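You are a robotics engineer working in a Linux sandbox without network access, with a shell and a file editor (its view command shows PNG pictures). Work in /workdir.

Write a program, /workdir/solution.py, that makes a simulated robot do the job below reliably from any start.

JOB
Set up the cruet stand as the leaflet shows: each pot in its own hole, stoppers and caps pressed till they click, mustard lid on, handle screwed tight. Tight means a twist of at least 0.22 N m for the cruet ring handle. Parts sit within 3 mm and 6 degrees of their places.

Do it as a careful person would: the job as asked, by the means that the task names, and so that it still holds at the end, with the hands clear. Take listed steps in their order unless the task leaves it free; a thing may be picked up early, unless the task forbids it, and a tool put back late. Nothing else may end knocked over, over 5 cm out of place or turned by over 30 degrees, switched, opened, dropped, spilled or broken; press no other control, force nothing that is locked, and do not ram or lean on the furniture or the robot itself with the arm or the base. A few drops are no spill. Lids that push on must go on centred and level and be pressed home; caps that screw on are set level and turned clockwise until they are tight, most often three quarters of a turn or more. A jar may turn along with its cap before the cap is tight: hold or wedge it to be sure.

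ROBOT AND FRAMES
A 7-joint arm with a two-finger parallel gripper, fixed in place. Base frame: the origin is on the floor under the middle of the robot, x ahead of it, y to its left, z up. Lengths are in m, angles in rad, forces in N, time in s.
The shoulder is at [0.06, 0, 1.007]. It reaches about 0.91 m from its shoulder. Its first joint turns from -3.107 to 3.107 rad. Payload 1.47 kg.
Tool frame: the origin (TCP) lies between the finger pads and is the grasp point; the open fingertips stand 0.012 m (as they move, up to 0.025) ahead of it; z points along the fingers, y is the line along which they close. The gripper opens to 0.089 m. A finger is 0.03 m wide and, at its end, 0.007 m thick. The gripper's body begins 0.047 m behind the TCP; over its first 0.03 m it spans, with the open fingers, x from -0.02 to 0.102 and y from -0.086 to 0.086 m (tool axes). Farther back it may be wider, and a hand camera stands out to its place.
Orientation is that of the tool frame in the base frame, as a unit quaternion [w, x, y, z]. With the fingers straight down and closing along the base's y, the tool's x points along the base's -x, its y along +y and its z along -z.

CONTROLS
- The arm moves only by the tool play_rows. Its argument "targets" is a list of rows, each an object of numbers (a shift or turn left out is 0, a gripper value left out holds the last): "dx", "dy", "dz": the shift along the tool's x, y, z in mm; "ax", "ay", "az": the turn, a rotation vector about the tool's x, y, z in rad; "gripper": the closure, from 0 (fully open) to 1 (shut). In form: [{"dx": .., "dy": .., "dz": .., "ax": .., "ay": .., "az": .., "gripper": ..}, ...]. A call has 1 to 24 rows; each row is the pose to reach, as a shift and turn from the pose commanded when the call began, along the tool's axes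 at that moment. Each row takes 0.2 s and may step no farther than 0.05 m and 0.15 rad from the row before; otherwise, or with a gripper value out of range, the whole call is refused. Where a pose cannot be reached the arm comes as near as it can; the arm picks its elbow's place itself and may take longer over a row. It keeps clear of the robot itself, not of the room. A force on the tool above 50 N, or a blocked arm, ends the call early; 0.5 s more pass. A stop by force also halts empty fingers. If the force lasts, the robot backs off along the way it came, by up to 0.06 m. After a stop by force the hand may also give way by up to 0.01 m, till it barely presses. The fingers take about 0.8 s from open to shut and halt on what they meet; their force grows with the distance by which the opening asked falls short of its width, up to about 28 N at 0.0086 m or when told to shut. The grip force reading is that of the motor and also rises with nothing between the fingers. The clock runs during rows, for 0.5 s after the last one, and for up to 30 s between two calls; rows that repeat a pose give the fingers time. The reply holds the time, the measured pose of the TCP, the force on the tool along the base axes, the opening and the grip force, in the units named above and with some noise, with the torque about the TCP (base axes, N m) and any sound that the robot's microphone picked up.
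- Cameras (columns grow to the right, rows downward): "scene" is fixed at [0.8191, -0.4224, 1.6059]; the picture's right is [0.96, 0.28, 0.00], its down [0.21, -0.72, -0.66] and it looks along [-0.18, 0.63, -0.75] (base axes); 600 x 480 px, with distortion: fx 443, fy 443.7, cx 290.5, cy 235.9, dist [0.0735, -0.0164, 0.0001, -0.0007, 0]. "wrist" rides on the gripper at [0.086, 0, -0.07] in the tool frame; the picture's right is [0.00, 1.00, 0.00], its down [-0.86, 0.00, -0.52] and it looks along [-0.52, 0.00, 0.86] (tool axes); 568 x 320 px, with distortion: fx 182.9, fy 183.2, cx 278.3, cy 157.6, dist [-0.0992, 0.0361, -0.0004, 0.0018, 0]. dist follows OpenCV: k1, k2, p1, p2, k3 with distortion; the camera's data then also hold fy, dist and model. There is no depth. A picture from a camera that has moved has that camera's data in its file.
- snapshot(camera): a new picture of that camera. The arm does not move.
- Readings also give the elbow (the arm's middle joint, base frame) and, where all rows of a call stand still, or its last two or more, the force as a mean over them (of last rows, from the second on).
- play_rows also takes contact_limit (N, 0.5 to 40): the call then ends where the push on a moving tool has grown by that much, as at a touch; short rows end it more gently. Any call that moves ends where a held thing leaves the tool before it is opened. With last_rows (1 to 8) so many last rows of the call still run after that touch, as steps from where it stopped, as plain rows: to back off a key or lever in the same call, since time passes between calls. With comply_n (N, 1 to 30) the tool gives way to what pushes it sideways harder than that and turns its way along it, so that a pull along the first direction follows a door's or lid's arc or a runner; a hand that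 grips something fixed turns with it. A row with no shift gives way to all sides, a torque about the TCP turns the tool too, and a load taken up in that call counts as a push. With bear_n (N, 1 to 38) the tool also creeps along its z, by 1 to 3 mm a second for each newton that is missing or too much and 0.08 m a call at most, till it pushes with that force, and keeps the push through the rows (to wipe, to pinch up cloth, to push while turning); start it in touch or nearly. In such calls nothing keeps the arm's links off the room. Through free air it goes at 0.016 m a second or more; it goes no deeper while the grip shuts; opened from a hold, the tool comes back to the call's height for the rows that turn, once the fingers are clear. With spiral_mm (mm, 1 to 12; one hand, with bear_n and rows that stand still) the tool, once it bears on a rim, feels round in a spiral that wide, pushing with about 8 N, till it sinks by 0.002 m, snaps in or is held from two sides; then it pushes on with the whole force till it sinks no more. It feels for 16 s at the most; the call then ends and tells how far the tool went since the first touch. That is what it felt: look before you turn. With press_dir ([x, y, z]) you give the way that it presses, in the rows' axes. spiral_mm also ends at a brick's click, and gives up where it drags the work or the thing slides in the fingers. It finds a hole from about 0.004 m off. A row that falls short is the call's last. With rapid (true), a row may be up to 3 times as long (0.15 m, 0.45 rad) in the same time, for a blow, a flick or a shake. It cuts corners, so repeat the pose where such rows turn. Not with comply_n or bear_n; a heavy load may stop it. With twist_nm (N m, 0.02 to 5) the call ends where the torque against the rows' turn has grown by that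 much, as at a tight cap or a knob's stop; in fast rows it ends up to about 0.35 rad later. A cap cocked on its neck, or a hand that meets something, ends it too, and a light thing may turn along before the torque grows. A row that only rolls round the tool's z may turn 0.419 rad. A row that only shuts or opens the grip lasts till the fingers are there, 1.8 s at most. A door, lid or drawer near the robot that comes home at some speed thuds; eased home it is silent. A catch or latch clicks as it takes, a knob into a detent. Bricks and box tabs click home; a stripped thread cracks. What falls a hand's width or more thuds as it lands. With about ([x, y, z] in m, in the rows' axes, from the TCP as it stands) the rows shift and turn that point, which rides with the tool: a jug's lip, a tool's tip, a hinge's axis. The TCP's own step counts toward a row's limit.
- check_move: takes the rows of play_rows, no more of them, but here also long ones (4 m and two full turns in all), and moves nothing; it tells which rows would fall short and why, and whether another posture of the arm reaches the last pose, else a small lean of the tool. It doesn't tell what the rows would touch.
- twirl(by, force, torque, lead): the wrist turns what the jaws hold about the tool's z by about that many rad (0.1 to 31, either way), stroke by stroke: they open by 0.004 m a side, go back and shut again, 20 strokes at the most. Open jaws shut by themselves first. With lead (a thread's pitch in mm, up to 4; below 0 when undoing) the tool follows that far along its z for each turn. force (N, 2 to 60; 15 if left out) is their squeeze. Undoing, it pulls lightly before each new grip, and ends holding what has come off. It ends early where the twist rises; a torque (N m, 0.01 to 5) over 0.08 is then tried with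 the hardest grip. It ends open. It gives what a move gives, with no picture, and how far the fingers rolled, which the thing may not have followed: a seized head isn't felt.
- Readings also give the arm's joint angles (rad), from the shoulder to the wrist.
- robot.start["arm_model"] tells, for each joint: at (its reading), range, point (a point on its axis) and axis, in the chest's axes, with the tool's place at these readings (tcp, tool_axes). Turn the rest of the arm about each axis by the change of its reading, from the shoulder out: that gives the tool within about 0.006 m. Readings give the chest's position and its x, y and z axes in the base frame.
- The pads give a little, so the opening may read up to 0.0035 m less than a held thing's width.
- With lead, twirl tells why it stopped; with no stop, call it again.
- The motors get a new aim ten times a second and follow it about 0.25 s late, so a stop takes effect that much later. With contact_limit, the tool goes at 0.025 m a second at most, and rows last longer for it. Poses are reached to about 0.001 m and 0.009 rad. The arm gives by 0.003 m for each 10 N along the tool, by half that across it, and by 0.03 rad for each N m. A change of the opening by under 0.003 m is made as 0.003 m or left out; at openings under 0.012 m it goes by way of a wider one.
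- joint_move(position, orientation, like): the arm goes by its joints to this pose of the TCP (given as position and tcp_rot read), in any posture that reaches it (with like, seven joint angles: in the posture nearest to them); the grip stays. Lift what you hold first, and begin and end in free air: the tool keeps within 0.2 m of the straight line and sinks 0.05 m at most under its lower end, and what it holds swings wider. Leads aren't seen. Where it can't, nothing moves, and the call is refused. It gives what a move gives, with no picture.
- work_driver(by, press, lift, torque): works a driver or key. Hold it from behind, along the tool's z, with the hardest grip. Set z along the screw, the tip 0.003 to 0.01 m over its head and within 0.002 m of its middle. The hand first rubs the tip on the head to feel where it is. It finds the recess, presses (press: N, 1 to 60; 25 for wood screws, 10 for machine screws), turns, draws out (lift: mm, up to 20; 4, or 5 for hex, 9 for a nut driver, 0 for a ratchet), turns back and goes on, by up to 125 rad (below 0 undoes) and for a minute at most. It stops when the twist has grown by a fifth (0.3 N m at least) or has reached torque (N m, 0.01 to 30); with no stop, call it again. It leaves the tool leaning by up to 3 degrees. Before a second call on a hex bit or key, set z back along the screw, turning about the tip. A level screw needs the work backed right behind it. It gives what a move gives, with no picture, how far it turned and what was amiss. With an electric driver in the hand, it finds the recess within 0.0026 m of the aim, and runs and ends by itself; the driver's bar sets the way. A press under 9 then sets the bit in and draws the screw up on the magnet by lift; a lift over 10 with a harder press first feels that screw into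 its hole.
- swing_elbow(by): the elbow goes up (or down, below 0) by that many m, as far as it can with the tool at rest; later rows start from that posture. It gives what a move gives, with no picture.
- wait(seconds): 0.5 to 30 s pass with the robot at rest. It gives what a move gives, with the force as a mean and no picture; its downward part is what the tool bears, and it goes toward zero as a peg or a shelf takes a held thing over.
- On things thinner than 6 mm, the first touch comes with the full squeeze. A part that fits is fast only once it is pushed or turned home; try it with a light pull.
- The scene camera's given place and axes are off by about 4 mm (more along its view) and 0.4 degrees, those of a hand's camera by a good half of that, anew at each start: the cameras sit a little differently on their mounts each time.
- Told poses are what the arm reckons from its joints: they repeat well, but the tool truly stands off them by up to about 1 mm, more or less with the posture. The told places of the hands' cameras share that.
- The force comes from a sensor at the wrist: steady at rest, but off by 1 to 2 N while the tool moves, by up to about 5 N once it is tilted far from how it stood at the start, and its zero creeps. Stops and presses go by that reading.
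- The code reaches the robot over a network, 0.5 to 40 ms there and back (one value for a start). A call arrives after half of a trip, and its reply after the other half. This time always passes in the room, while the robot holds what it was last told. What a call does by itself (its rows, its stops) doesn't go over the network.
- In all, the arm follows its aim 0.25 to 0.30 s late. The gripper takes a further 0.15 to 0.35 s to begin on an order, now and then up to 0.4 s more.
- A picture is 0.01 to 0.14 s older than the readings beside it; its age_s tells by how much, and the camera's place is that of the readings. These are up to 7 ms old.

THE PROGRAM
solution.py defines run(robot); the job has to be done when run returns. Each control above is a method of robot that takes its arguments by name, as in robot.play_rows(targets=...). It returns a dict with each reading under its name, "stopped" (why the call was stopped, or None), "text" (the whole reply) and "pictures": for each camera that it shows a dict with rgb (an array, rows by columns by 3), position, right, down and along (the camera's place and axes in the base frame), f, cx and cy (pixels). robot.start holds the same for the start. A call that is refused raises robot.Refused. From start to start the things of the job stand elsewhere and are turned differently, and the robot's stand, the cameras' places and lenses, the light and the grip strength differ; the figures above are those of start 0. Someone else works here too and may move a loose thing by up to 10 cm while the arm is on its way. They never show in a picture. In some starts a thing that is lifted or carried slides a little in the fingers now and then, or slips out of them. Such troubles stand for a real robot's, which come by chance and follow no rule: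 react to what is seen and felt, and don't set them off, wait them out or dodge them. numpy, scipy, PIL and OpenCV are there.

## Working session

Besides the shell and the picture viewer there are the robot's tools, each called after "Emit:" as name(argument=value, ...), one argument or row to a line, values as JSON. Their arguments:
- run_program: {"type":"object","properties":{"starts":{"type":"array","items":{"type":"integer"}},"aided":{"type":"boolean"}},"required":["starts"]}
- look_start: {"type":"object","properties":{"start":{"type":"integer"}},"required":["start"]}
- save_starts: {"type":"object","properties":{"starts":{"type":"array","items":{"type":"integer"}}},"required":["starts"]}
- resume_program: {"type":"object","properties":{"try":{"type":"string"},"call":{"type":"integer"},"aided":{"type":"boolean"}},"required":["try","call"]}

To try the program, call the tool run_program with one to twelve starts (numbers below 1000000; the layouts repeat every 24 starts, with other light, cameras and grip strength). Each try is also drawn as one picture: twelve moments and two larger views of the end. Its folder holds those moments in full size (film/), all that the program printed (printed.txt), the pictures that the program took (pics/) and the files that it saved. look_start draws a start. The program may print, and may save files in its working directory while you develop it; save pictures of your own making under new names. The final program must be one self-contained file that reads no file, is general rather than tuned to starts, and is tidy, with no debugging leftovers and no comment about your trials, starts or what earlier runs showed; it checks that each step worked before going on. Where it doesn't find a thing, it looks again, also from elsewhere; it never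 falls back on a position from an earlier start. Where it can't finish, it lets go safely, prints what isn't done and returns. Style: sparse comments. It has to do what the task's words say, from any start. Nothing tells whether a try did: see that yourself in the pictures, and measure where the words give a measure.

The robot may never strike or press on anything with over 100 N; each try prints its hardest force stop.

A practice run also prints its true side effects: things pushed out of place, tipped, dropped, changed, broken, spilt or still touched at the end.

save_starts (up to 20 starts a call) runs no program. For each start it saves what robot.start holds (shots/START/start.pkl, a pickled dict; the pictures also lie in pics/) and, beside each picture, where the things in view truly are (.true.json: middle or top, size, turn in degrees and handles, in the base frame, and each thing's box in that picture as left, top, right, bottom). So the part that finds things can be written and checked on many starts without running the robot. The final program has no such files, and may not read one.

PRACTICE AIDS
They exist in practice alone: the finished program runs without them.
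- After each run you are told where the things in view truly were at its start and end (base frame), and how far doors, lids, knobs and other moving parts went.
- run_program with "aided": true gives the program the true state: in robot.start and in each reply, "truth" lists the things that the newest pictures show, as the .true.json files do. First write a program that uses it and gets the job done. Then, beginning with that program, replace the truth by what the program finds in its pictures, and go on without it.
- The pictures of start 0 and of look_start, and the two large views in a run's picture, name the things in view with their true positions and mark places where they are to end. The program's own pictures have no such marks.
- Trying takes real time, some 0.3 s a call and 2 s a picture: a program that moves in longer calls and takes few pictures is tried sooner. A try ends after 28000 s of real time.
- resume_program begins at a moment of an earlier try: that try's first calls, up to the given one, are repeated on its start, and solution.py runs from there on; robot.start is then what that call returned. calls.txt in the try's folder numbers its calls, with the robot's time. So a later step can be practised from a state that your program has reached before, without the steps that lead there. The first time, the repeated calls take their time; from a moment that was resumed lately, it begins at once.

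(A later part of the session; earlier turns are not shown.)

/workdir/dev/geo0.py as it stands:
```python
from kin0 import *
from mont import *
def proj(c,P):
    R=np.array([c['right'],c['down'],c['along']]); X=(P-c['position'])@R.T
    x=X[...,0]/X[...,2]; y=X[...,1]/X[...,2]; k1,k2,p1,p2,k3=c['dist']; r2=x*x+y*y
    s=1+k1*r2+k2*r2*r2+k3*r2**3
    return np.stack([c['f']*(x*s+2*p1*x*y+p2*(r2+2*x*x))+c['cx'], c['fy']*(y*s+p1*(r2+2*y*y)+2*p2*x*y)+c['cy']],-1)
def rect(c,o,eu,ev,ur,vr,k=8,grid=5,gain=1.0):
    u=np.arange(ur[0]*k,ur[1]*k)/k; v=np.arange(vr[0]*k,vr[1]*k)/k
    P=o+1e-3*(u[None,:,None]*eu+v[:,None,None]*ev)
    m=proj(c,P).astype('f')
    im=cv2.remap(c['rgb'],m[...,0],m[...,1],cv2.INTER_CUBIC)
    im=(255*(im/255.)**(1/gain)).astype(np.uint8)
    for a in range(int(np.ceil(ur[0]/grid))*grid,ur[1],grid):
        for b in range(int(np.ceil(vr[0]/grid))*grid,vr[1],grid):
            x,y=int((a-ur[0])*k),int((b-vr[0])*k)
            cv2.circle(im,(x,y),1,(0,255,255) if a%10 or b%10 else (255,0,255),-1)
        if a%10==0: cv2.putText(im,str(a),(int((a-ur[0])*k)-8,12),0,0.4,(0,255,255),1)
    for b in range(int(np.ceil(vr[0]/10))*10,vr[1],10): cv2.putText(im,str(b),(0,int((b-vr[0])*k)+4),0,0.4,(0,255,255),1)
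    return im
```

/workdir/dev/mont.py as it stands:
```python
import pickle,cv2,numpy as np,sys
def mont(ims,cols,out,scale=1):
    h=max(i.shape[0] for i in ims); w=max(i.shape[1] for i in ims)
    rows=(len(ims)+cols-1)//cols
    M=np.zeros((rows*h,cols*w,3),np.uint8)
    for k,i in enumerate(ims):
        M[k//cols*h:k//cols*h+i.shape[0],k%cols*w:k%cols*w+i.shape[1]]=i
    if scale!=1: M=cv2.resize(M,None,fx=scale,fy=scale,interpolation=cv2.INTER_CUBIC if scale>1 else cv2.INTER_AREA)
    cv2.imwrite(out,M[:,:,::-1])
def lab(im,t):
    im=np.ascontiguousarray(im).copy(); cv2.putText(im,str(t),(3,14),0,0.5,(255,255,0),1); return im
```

View /workdir/view/a.png

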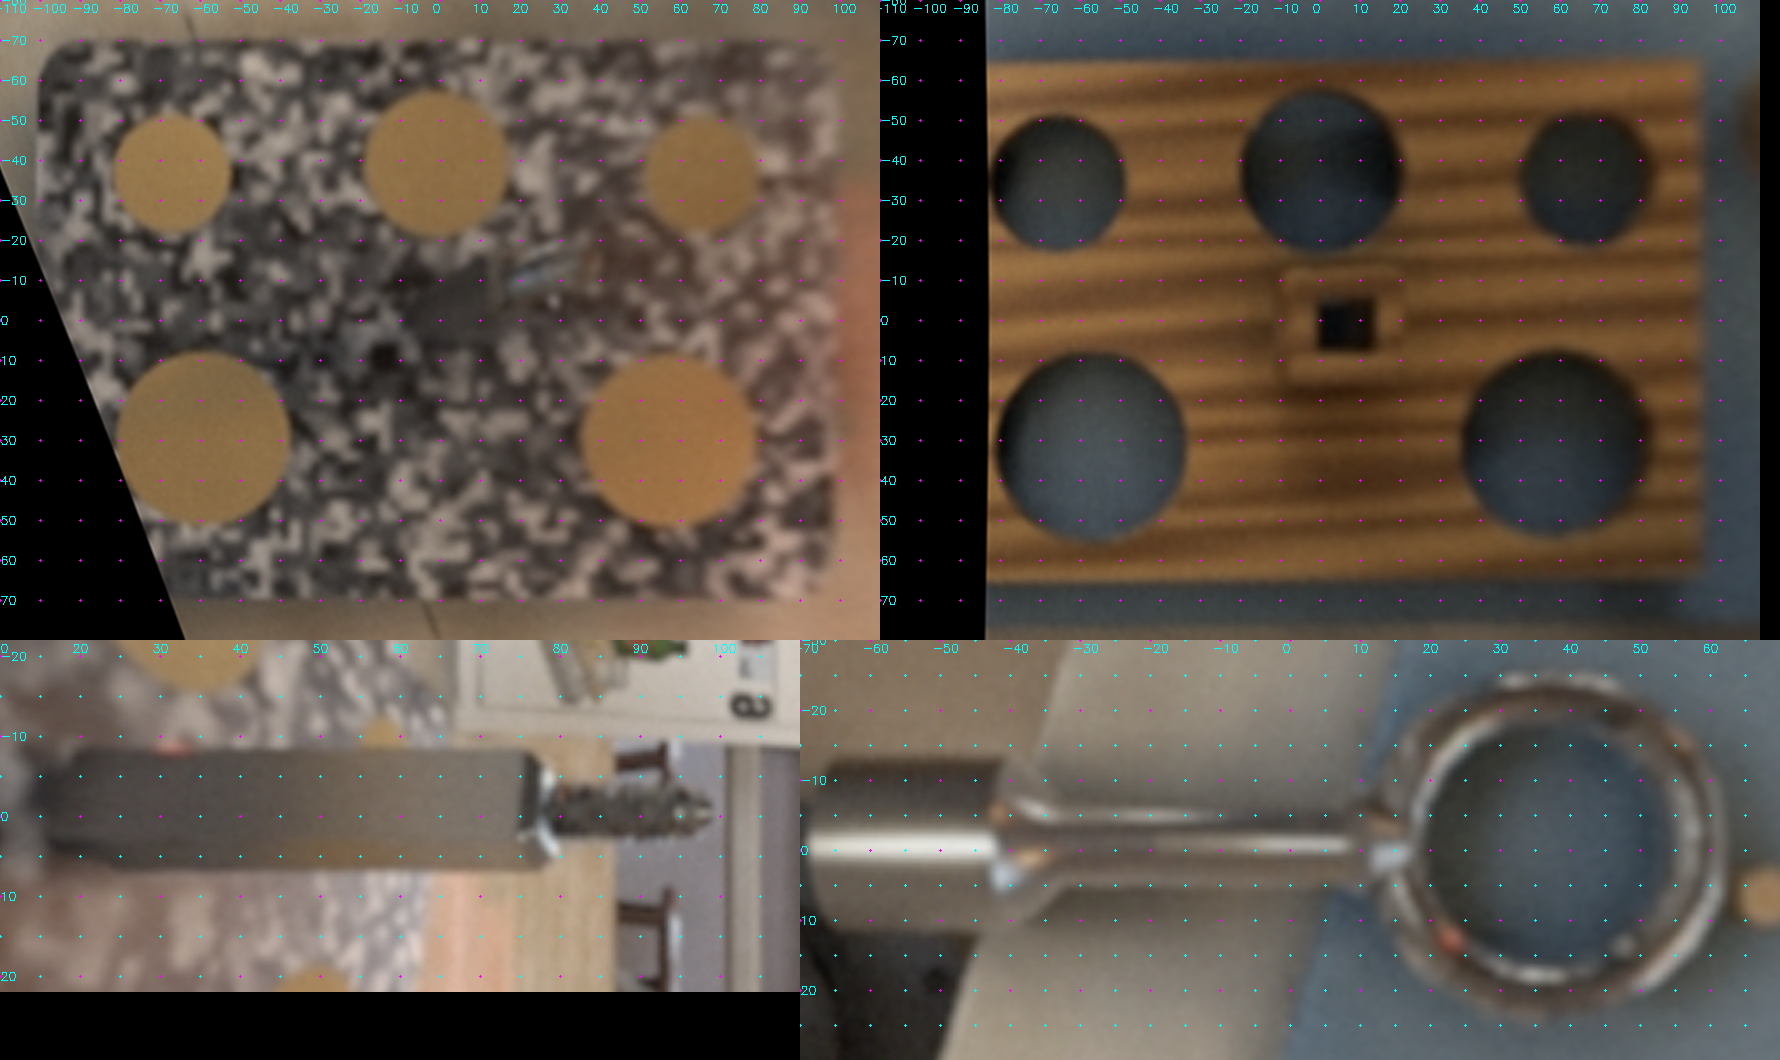

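```bash
cd /workdir; python3 -c "
import sys;sys.path.insert(0,'dev')
from mont import *
S=pickle.load(open('runs/007_start2/shots.pkl','rb'))
W=[(i,s) for i,s in enumerate(S) if s['cam']=='wrist' and 'mustard' not in s['tag']]
r=[[lab(s['rgb'][y0:y0+150,203:353],i) for i,s in W[k::3]] for k,y0 in ((0,50),(1,110),(2,110))]
mont(sum(r,[]),8,'view/a.png',1.6)
"
```

```text
(no output)
```

View /workdir/view/a.png

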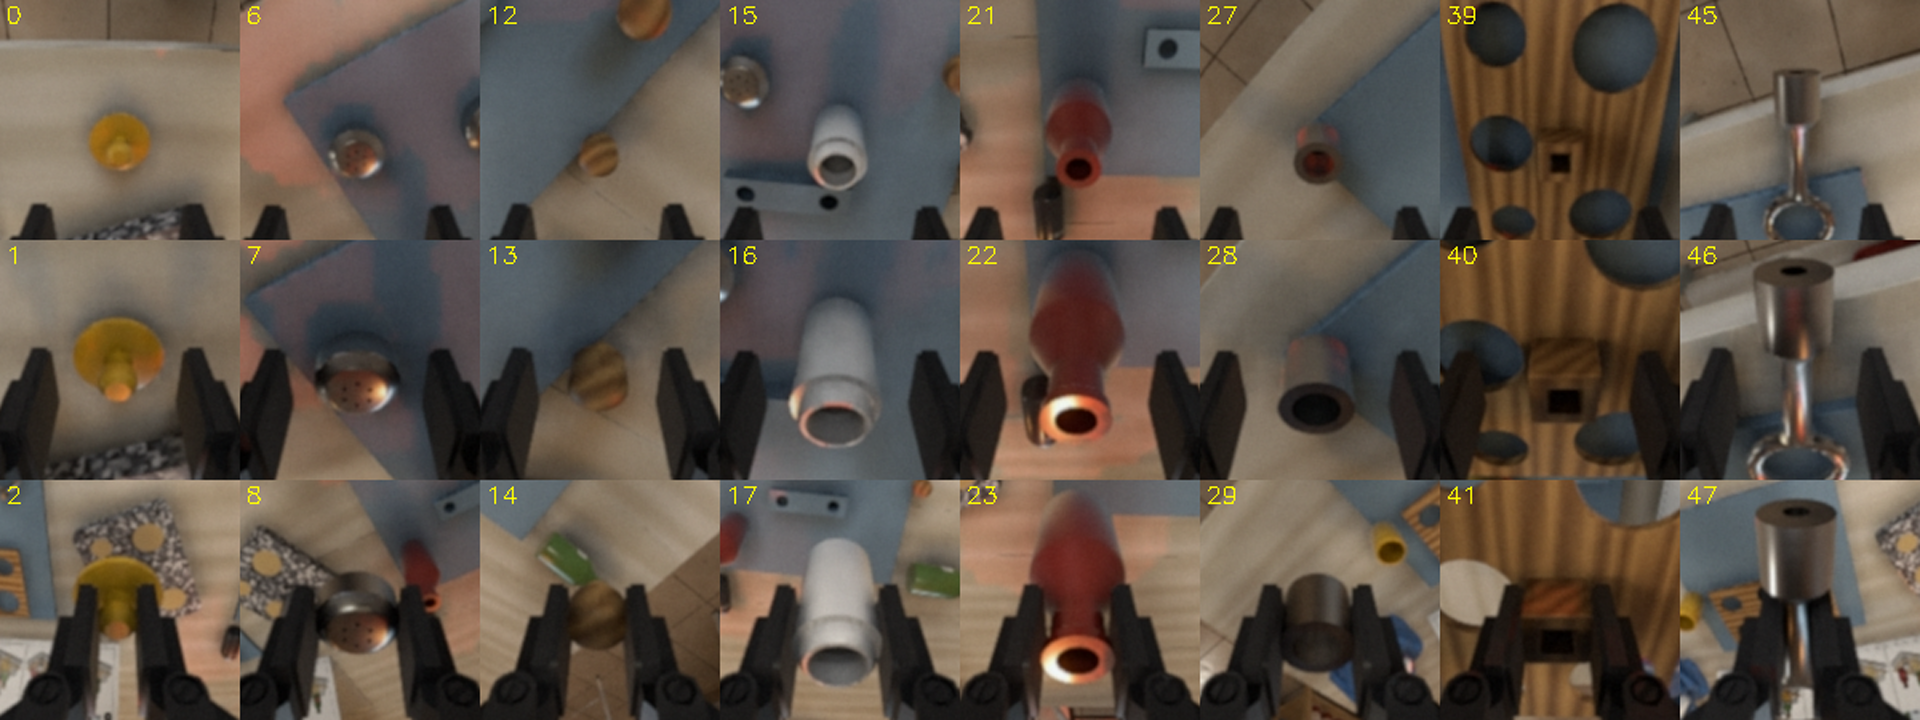

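```bash
cd /workdir; cat > solution.py <<'EOF'
import time
def run(robot):
    t=time.time()
    robot.wait(seconds=20)
    t1=time.time()
    robot.snapshot(camera='wrist')
    open('log.txt','w').write(f'{t%10000:.1f} {t1-t:.1f} {time.time()-t1:.1f}\n')
EOF
```

```text
(no output)
```

Emit:
run_program(
  starts=[1,25,49,73,97,121],
)

```text
start 1: the program ran to its end; ended at 21 s after 2 calls; force stops 0; side effects: none; picture: runs/008_start1/film.png
truly, at the start (base frame, m): cruet stand foot middle [0.472, 0.249, 0.789], turned -43.0 degrees; cruet spacer sleeve middle [0.745, -0.052, 0.762], turned -159.0 degrees; cruet gallery plate middle [0.681, 0.066, 0.771], turned -45.0 degrees; stoneware oil cruet middle [0.291, 0.448, 0.805], turned -33.0 degrees; stoneware vinegar cruet middle [0.445, 0.486, 0.797], turned 142.0 degrees; china salt pot middle [0.298, 0.351, 0.78], turned 80.0 degrees; china pepper pot middle [0.111, 0.352, 0.78], turned -178.0 degrees; stoneware mustard pot middle [0.591, -0.089, 0.775], turned -161.0 degrees; mustard pot lid middle [0.509, -0.054, 0.759], turned 133.0 degrees; cruet stopper middle [0.187, 0.407, 0.762], turned 153.0 degrees; cruet stopper middle [0.223, 0.299, 0.762], turned -176.0 degrees; shaker cap middle [0.396, 0.406, 0.757], turned -166.0 degrees; shaker cap middle [0.142, 0.473, 0.757], turned 174.0 degrees; cruet ring handle middle [0.355, 0.133, 0.749], turned 153.0 degrees; cruet pot board middle [0.223, 0.43, 0.751], turned -52.0 degrees
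truly, at the end (base frame, m): cruet stand foot middle [0.472, 0.249, 0.789], turned -43.0 degrees; cruet spacer sleeve middle [0.745, -0.052, 0.762], turned -159.0 degrees; cruet gallery plate middle [0.681, 0.066, 0.771], turned -45.0 degrees; stoneware oil cruet middle [0.291, 0.448, 0.805], turned -33.0 degrees; stoneware vinegar cruet middle [0.445, 0.486, 0.797], turned 142.0 degrees; china salt pot middle [0.298, 0.351, 0.78], turned 80.0 degrees; china pepper pot middle [0.111, 0.352, 0.78], turned -178.0 degrees; stoneware mustard pot middle [0.591, -0.089, 0.775], turned -161.0 degrees; mustard pot lid middle [0.509, -0.054, 0.759], turned 133.0 degrees; cruet stopper middle [0.187, 0.407, 0.762], turned 153.0 degrees; cruet stopper middle [0.223, 0.299, 0.762], turned -176.0 degrees; shaker cap middle [0.396, 0.406, 0.757], turned -166.0 degrees; shaker cap middle [0.142, 0.473, 0.757], turned 174.0 degrees; cruet ring handle middle [0.355, 0.133, 0.749], turned 153.0 degrees; cruet pot board middle [0.223, 0.43, 0.751], turned -52.0 degrees

start 25: the program ran to its end; ended at 21 s after 2 calls; force stops 0; side effects: none; picture: runs/008_start25/film.png
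truly, at the start (base frame, m): cruet stand foot middle [0.472, 0.248, 0.789], turned -43.0 degrees; cruet spacer sleeve middle [0.745, -0.052, 0.762], turned -159.0 degrees; cruet gallery plate middle [0.681, 0.066, 0.771], turned -45.0 degrees; stoneware oil cruet middle [0.291, 0.448, 0.805], turned -33.0 degrees; stoneware vinegar cruet middle [0.446, 0.486, 0.797], turned 142.0 degrees; china salt pot middle [0.298, 0.351, 0.78], turned 80.0 degrees; china pepper pot middle [0.111, 0.352, 0.78], turned -178.0 degrees; stoneware mustard pot middle [0.591, -0.089, 0.775], turned -161.0 degrees; mustard pot lid middle [0.509, -0.054, 0.759], turned 133.0 degrees; cruet stopper middle [0.188, 0.407, 0.762], turned 153.0 degrees; cruet stopper middle [0.223, 0.299, 0.762], turned -176.0 degrees; shaker cap middle [0.396, 0.406, 0.757], turned -166.0 degrees; shaker cap middle [0.143, 0.473, 0.757], turned 174.0 degrees; cruet ring handle middle [0.355, 0.133, 0.749], turned 153.0 degrees; cruet pot board middle [0.223, 0.43, 0.751], turned -52.0 degrees
truly, at the end (base frame, m): cruet stand foot middle [0.472, 0.248, 0.789], turned -43.0 degrees; cruet spacer sleeve middle [0.745, -0.052, 0.762], turned -159.0 degrees; cruet gallery plate middle [0.681, 0.066, 0.771], turned -45.0 degrees; stoneware oil cruet middle [0.291, 0.448, 0.805], turned -33.0 degrees; stoneware vinegar cruet middle [0.446, 0.486, 0.797], turned 142.0 degrees; china salt pot middle [0.298, 0.351, 0.78], turned 80.0 degrees; china pepper pot middle [0.111, 0.352, 0.78], turned -178.0 degrees; stoneware mustard pot middle [0.591, -0.089, 0.775], turned -161.0 degrees; mustard pot lid middle [0.509, -0.054, 0.759], turned 133.0 degrees; cruet stopper middle [0.188, 0.407, 0.762], turned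 153.0 degrees; cruet stopper middle [0.223, 0.299, 0.762], turned -176.0 degrees; shaker cap middle [0.396, 0.406, 0.757], turned -166.0 degrees; shaker cap middle [0.143, 0.473, 0.757], turned 174.0 degrees; cruet ring handle middle [0.355, 0.133, 0.749], turned 153.0 degrees; cruet pot board middle [0.223, 0.43, 0.751], turned -52.0 degrees

start 49: the program ran to its end; ended at 21 s after 2 calls; force stops 0; side effects: none; picture: runs/008_start49/film.png
truly, at the start (base frame, m): cruet stand foot middle [0.472, 0.248, 0.789], turned -43.0 degrees; cruet spacer sleeve middle [0.745, -0.052, 0.762], turned -159.0 degrees; cruet gallery plate middle [0.681, 0.066, 0.771], turned -45.0 degrees; stoneware oil cruet middle [0.291, 0.448, 0.805], turned -33.0 degrees; stoneware vinegar cruet middle [0.446, 0.486, 0.797], turned 142.0 degrees; china salt pot middle [0.298, 0.351, 0.78], turned 80.0 degrees; china pepper pot middle [0.111, 0.352, 0.78], turned -178.0 degrees; stoneware mustard pot middle [0.591, -0.089, 0.775], turned -161.0 degrees; mustard pot lid middle [0.509, -0.054, 0.759], turned 133.0 degrees; cruet stopper middle [0.188, 0.407, 0.762], turned 153.0 degrees; cruet stopper middle [0.223, 0.299, 0.762], turned -176.0 degrees; shaker cap middle [0.396, 0.406, 0.757], turned -166.0 degrees; shaker cap middle [0.143, 0.473, 0.757], turned 174.0 degrees; cruet ring handle middle [0.355, 0.133, 0.749], turned 153.0 degrees; cruet pot board middle [0.223, 0.43, 0.751], turned -52.0 degrees
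truly, at the end (base frame, m): cruet stand foot middle [0.472, 0.248, 0.789], turned -43.0 degrees; cruet spacer sleeve middle [0.745, -0.052, 0.762], turned -159.0 degrees; cruet gallery plate middle [0.681, 0.066, 0.771], turned -45.0 degrees; stoneware oil cruet middle [0.291, 0.448, 0.805], turned -33.0 degrees; stoneware vinegar cruet middle [0.446, 0.486, 0.797], turned 142.0 degrees; china salt pot middle [0.298, 0.351, 0.78], turned 80.0 degrees; china pepper pot middle [0.111, 0.352, 0.78], turned -178.0 degrees; stoneware mustard pot middle [0.591, -0.089, 0.775], turned -161.0 degrees; mustard pot lid middle [0.509, -0.054, 0.759], turned 133.0 degrees; cruet stopper middle [0.188, 0.407, 0.762], turned 153.0 degrees; cruet stopper middle [0.223, 0.299, 0.762], turned -176.0 degrees; shaker cap middle [0.396, 0.406, 0.757], turned -166.0 degrees; shaker cap middle [0.143, 0.473, 0.757], turned 174.0 degrees; cruet ring handle middle [0.355, 0.133, 0.749], turned 153.0 degrees; cruet pot board middle [0.223, 0.43, 0.751], turned -52.0 degrees

start 73: the program ran to its end; ended at 21 s after 2 calls; force stops 0; side effects: none; picture: runs/008_start73/film.png
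truly, at the start (base frame, m): cruet stand foot middle [0.472, 0.248, 0.789], turned -43.0 degrees; cruet spacer sleeve middle [0.745, -0.052, 0.762], turned -159.0 degrees; cruet gallery plate middle [0.681, 0.066, 0.771], turned -45.0 degrees; stoneware oil cruet middle [0.291, 0.448, 0.805], turned -33.0 degrees; stoneware vinegar cruet middle [0.446, 0.486, 0.797], turned 142.0 degrees; china salt pot middle [0.298, 0.351, 0.78], turned 80.0 degrees; china pepper pot middle [0.111, 0.352, 0.78], turned -178.0 degrees; stoneware mustard pot middle [0.591, -0.089, 0.775], turned -161.0 degrees; mustard pot lid middle [0.509, -0.054, 0.759], turned 133.0 degrees; cruet stopper middle [0.188, 0.407, 0.762], turned 153.0 degrees; cruet stopper middle [0.223, 0.299, 0.762], turned -176.0 degrees; shaker cap middle [0.396, 0.406, 0.757], turned -166.0 degrees; shaker cap middle [0.143, 0.473, 0.757], turned 174.0 degrees; cruet ring handle middle [0.355, 0.133, 0.749], turned 153.0 degrees; cruet gallery board middle [0.64, 0.025, 0.75], turned -45.0 degrees; cruet stand leaflet middle [0.815, 0.239, 0.873], turned -48.0 degrees
truly, at the end (base frame, m): cruet stand foot middle [0.472, 0.248, 0.789], turned -43.0 degrees; cruet spacer sleeve middle [0.745, -0.052, 0.762], turned -159.0 degrees; cruet gallery plate middle [0.681, 0.066, 0.771], turned -45.0 degrees; stoneware oil cruet middle [0.291, 0.448, 0.805], turned -33.0 degrees; stoneware vinegar cruet middle [0.446, 0.486, 0.797], turned 142.0 degrees; china salt pot middle [0.298, 0.351, 0.78], turned 80.0 degrees; china pepper pot middle [0.111, 0.352, 0.78], turned -178.0 degrees; stoneware mustard pot middle [0.591, -0.089, 0.775], turned -161.0 degrees; mustard pot lid middle [0.509, -0.054, 0.759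], turned 133.0 degrees; cruet stopper middle [0.188, 0.407, 0.762], turned 153.0 degrees; cruet stopper middle [0.223, 0.299, 0.762], turned -176.0 degrees; shaker cap middle [0.396, 0.406, 0.757], turned -166.0 degrees; shaker cap middle [0.143, 0.473, 0.757], turned 174.0 degrees; cruet ring handle middle [0.355, 0.133, 0.749], turned 153.0 degrees; cruet gallery board middle [0.64, 0.025, 0.75], turned -45.0 degrees; cruet stand leaflet middle [0.815, 0.239, 0.873], turned -48.0 degrees

start 97: the program ran to its end; ended at 21 s after 2 calls; force stops 0; side effects: none; picture: runs/008_start97/film.png
truly, at the start (base frame, m): cruet stand foot middle [0.472, 0.249, 0.789], turned -43.0 degrees; cruet spacer sleeve middle [0.745, -0.052, 0.762], turned -159.0 degrees; cruet gallery plate middle [0.681, 0.066, 0.771], turned -45.0 degrees; stoneware oil cruet middle [0.291, 0.448, 0.805], turned -33.0 degrees; stoneware vinegar cruet middle [0.445, 0.486, 0.797], turned 142.0 degrees; china salt pot middle [0.298, 0.351, 0.78], turned 80.0 degrees; china pepper pot middle [0.111, 0.352, 0.78], turned -178.0 degrees; stoneware mustard pot middle [0.591, -0.089, 0.775], turned -161.0 degrees; mustard pot lid middle [0.509, -0.054, 0.759], turned 133.0 degrees; cruet stopper middle [0.187, 0.407, 0.762], turned 153.0 degrees; cruet stopper middle [0.223, 0.299, 0.762], turned -176.0 degrees; shaker cap middle [0.396, 0.406, 0.757], turned -166.0 degrees; shaker cap middle [0.142, 0.473, 0.757], turned 174.0 degrees; cruet ring handle middle [0.355, 0.133, 0.749], turned 153.0 degrees; cruet pot board middle [0.223, 0.43, 0.751], turned -52.0 degrees; cruet gallery board middle [0.64, 0.025, 0.75], turned -45.0 degrees
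truly, at the end (base frame, m): cruet stand foot middle [0.472, 0.249, 0.789], turned -43.0 degrees; cruet spacer sleeve middle [0.745, -0.052, 0.762], turned -159.0 degrees; cruet gallery plate middle [0.681, 0.066, 0.771], turned -45.0 degrees; stoneware oil cruet middle [0.291, 0.448, 0.805], turned -33.0 degrees; stoneware vinegar cruet middle [0.445, 0.486, 0.797], turned 142.0 degrees; china salt pot middle [0.298, 0.351, 0.78], turned 80.0 degrees; china pepper pot middle [0.111, 0.352, 0.78], turned -178.0 degrees; stoneware mustard pot middle [0.591, -0.089, 0.775], turned -161.0 degrees; mustard pot lid middle [0.509, -0.054, 0.759], turned 133.0 degrees; cruet stopper middle [0.187, 0.407, 0.762], turned 153.0 degrees; cruet stopper middle [0.223, 0.299, 0.762], turned -176.0 degrees; shaker cap middle [0.396, 0.406, 0.757], turned -166.0 degrees; shaker cap middle [0.142, 0.473, 0.757], turned 174.0 degrees; cruet ring handle middle [0.355, 0.133, 0.749], turned 153.0 degrees; cruet pot board middle [0.223, 0.43, 0.751], turned -52.0 degrees; cruet gallery board middle [0.64, 0.025, 0.75], turned -45.0 degrees

start 121: the program ran to its end; ended at 21 s after 2 calls; force stops 0; side effects: none; picture: runs/008_start121/film.png
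truly, at the start (base frame, m): cruet stand foot middle [0.472, 0.248, 0.789], turned -43.0 degrees; cruet spacer sleeve middle [0.745, -0.052, 0.762], turned -159.0 degrees; cruet gallery plate middle [0.681, 0.066, 0.771], turned -45.0 degrees; stoneware oil cruet middle [0.291, 0.448, 0.805], turned -33.0 degrees; stoneware vinegar cruet middle [0.446, 0.486, 0.797], turned 142.0 degrees; china salt pot middle [0.298, 0.351, 0.78], turned 80.0 degrees; china pepper pot middle [0.111, 0.352, 0.78], turned -178.0 degrees; stoneware mustard pot middle [0.591, -0.089, 0.775], turned -161.0 degrees; mustard pot lid middle [0.509, -0.054, 0.759], turned 133.0 degrees; cruet stopper middle [0.188, 0.407, 0.762], turned 153.0 degrees; cruet stopper middle [0.223, 0.299, 0.762], turned -176.0 degrees; shaker cap middle [0.396, 0.406, 0.757], turned -166.0 degrees; shaker cap middle [0.143, 0.473, 0.757], turned 174.0 degrees; cruet ring handle middle [0.355, 0.133, 0.749], turned 153.0 degrees; cruet pot board middle [0.223, 0.43, 0.751], turned -52.0 degrees
truly, at the end (base frame, m): cruet stand foot middle [0.472, 0.248, 0.789], turned -43.0 degrees; cruet spacer sleeve middle [0.745, -0.052, 0.762], turned -159.0 degrees; cruet gallery plate middle [0.681, 0.066, 0.771], turned -45.0 degrees; stoneware oil cruet middle [0.291, 0.448, 0.805], turned -33.0 degrees; stoneware vinegar cruet middle [0.446, 0.486, 0.797], turned 142.0 degrees; china salt pot middle [0.298, 0.351, 0.78], turned 80.0 degrees; china pepper pot middle [0.111, 0.352, 0.78], turned -178.0 degrees; stoneware mustard pot middle [0.591, -0.089, 0.775], turned -161.0 degrees; mustard pot lid middle [0.509, -0.054, 0.759], turned 133.0 degrees; cruet stopper middle [0.188, 0.407, 0.762], turned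 153.0 degrees; cruet stopper middle [0.223, 0.299, 0.762], turned -176.0 degrees; shaker cap middle [0.396, 0.406, 0.757], turned -166.0 degrees; shaker cap middle [0.143, 0.473, 0.757], turned 174.0 degrees; cruet ring handle middle [0.355, 0.133, 0.749], turned 153.0 degrees; cruet pot board middle [0.223, 0.43, 0.751], turned -52.0 degrees
```

```bash
cd /workdir; for r in $(ls -d runs/* | tail -6); do cat $r/log.txt; done
```

```text
8217.6 14.2 0.8
8235.5 12.7 0.9
8217.6 13.4 0.7
8235.2 12.5 0.7
8217.1 14.1 1.0
8217.4 13.1 0.8
```

```bash
cd /workdir
python3 -c "
import sys;sys.path.insert(0,'dev')
from geo0 import *
S=pickle.load(open('runs/005_start2/shots.pkl','rb'))
Q=pickle.load(open('runs/007_start2/shots.pkl','rb'))
T=S[13]['T']; a=rect(S[13],T[:3,3],T[:3,2],T[:3,0],(-300,40),(-110,130),2.5,10)
T=Q[9]['T']; b=rect(Q[9],T[:3,3],T[:3,2],T[:3,1],(-110,40),(-100,100),3,10,1.4)
T=Q[38]['T']; c=rect(Q[38],T[:3,3]-0.085*T[:3,2],T[:3,0],T[:3,1],(-100,120),(-100,100),3,10,1.2)
print(T[:3,:3].T@(Q[38]['position']-T[:3,3]), S[13]['T'][:3,:3].T@(S[13]['position']-S[13]['T'][:3,3]))
mont([np.hstack([a,b,c])],1,'view/a.png')
"
```

```text
[-0.06916245 -0.00123993  0.28083359] [ 0.10901633 -0.47734045 -0.74020599]
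```

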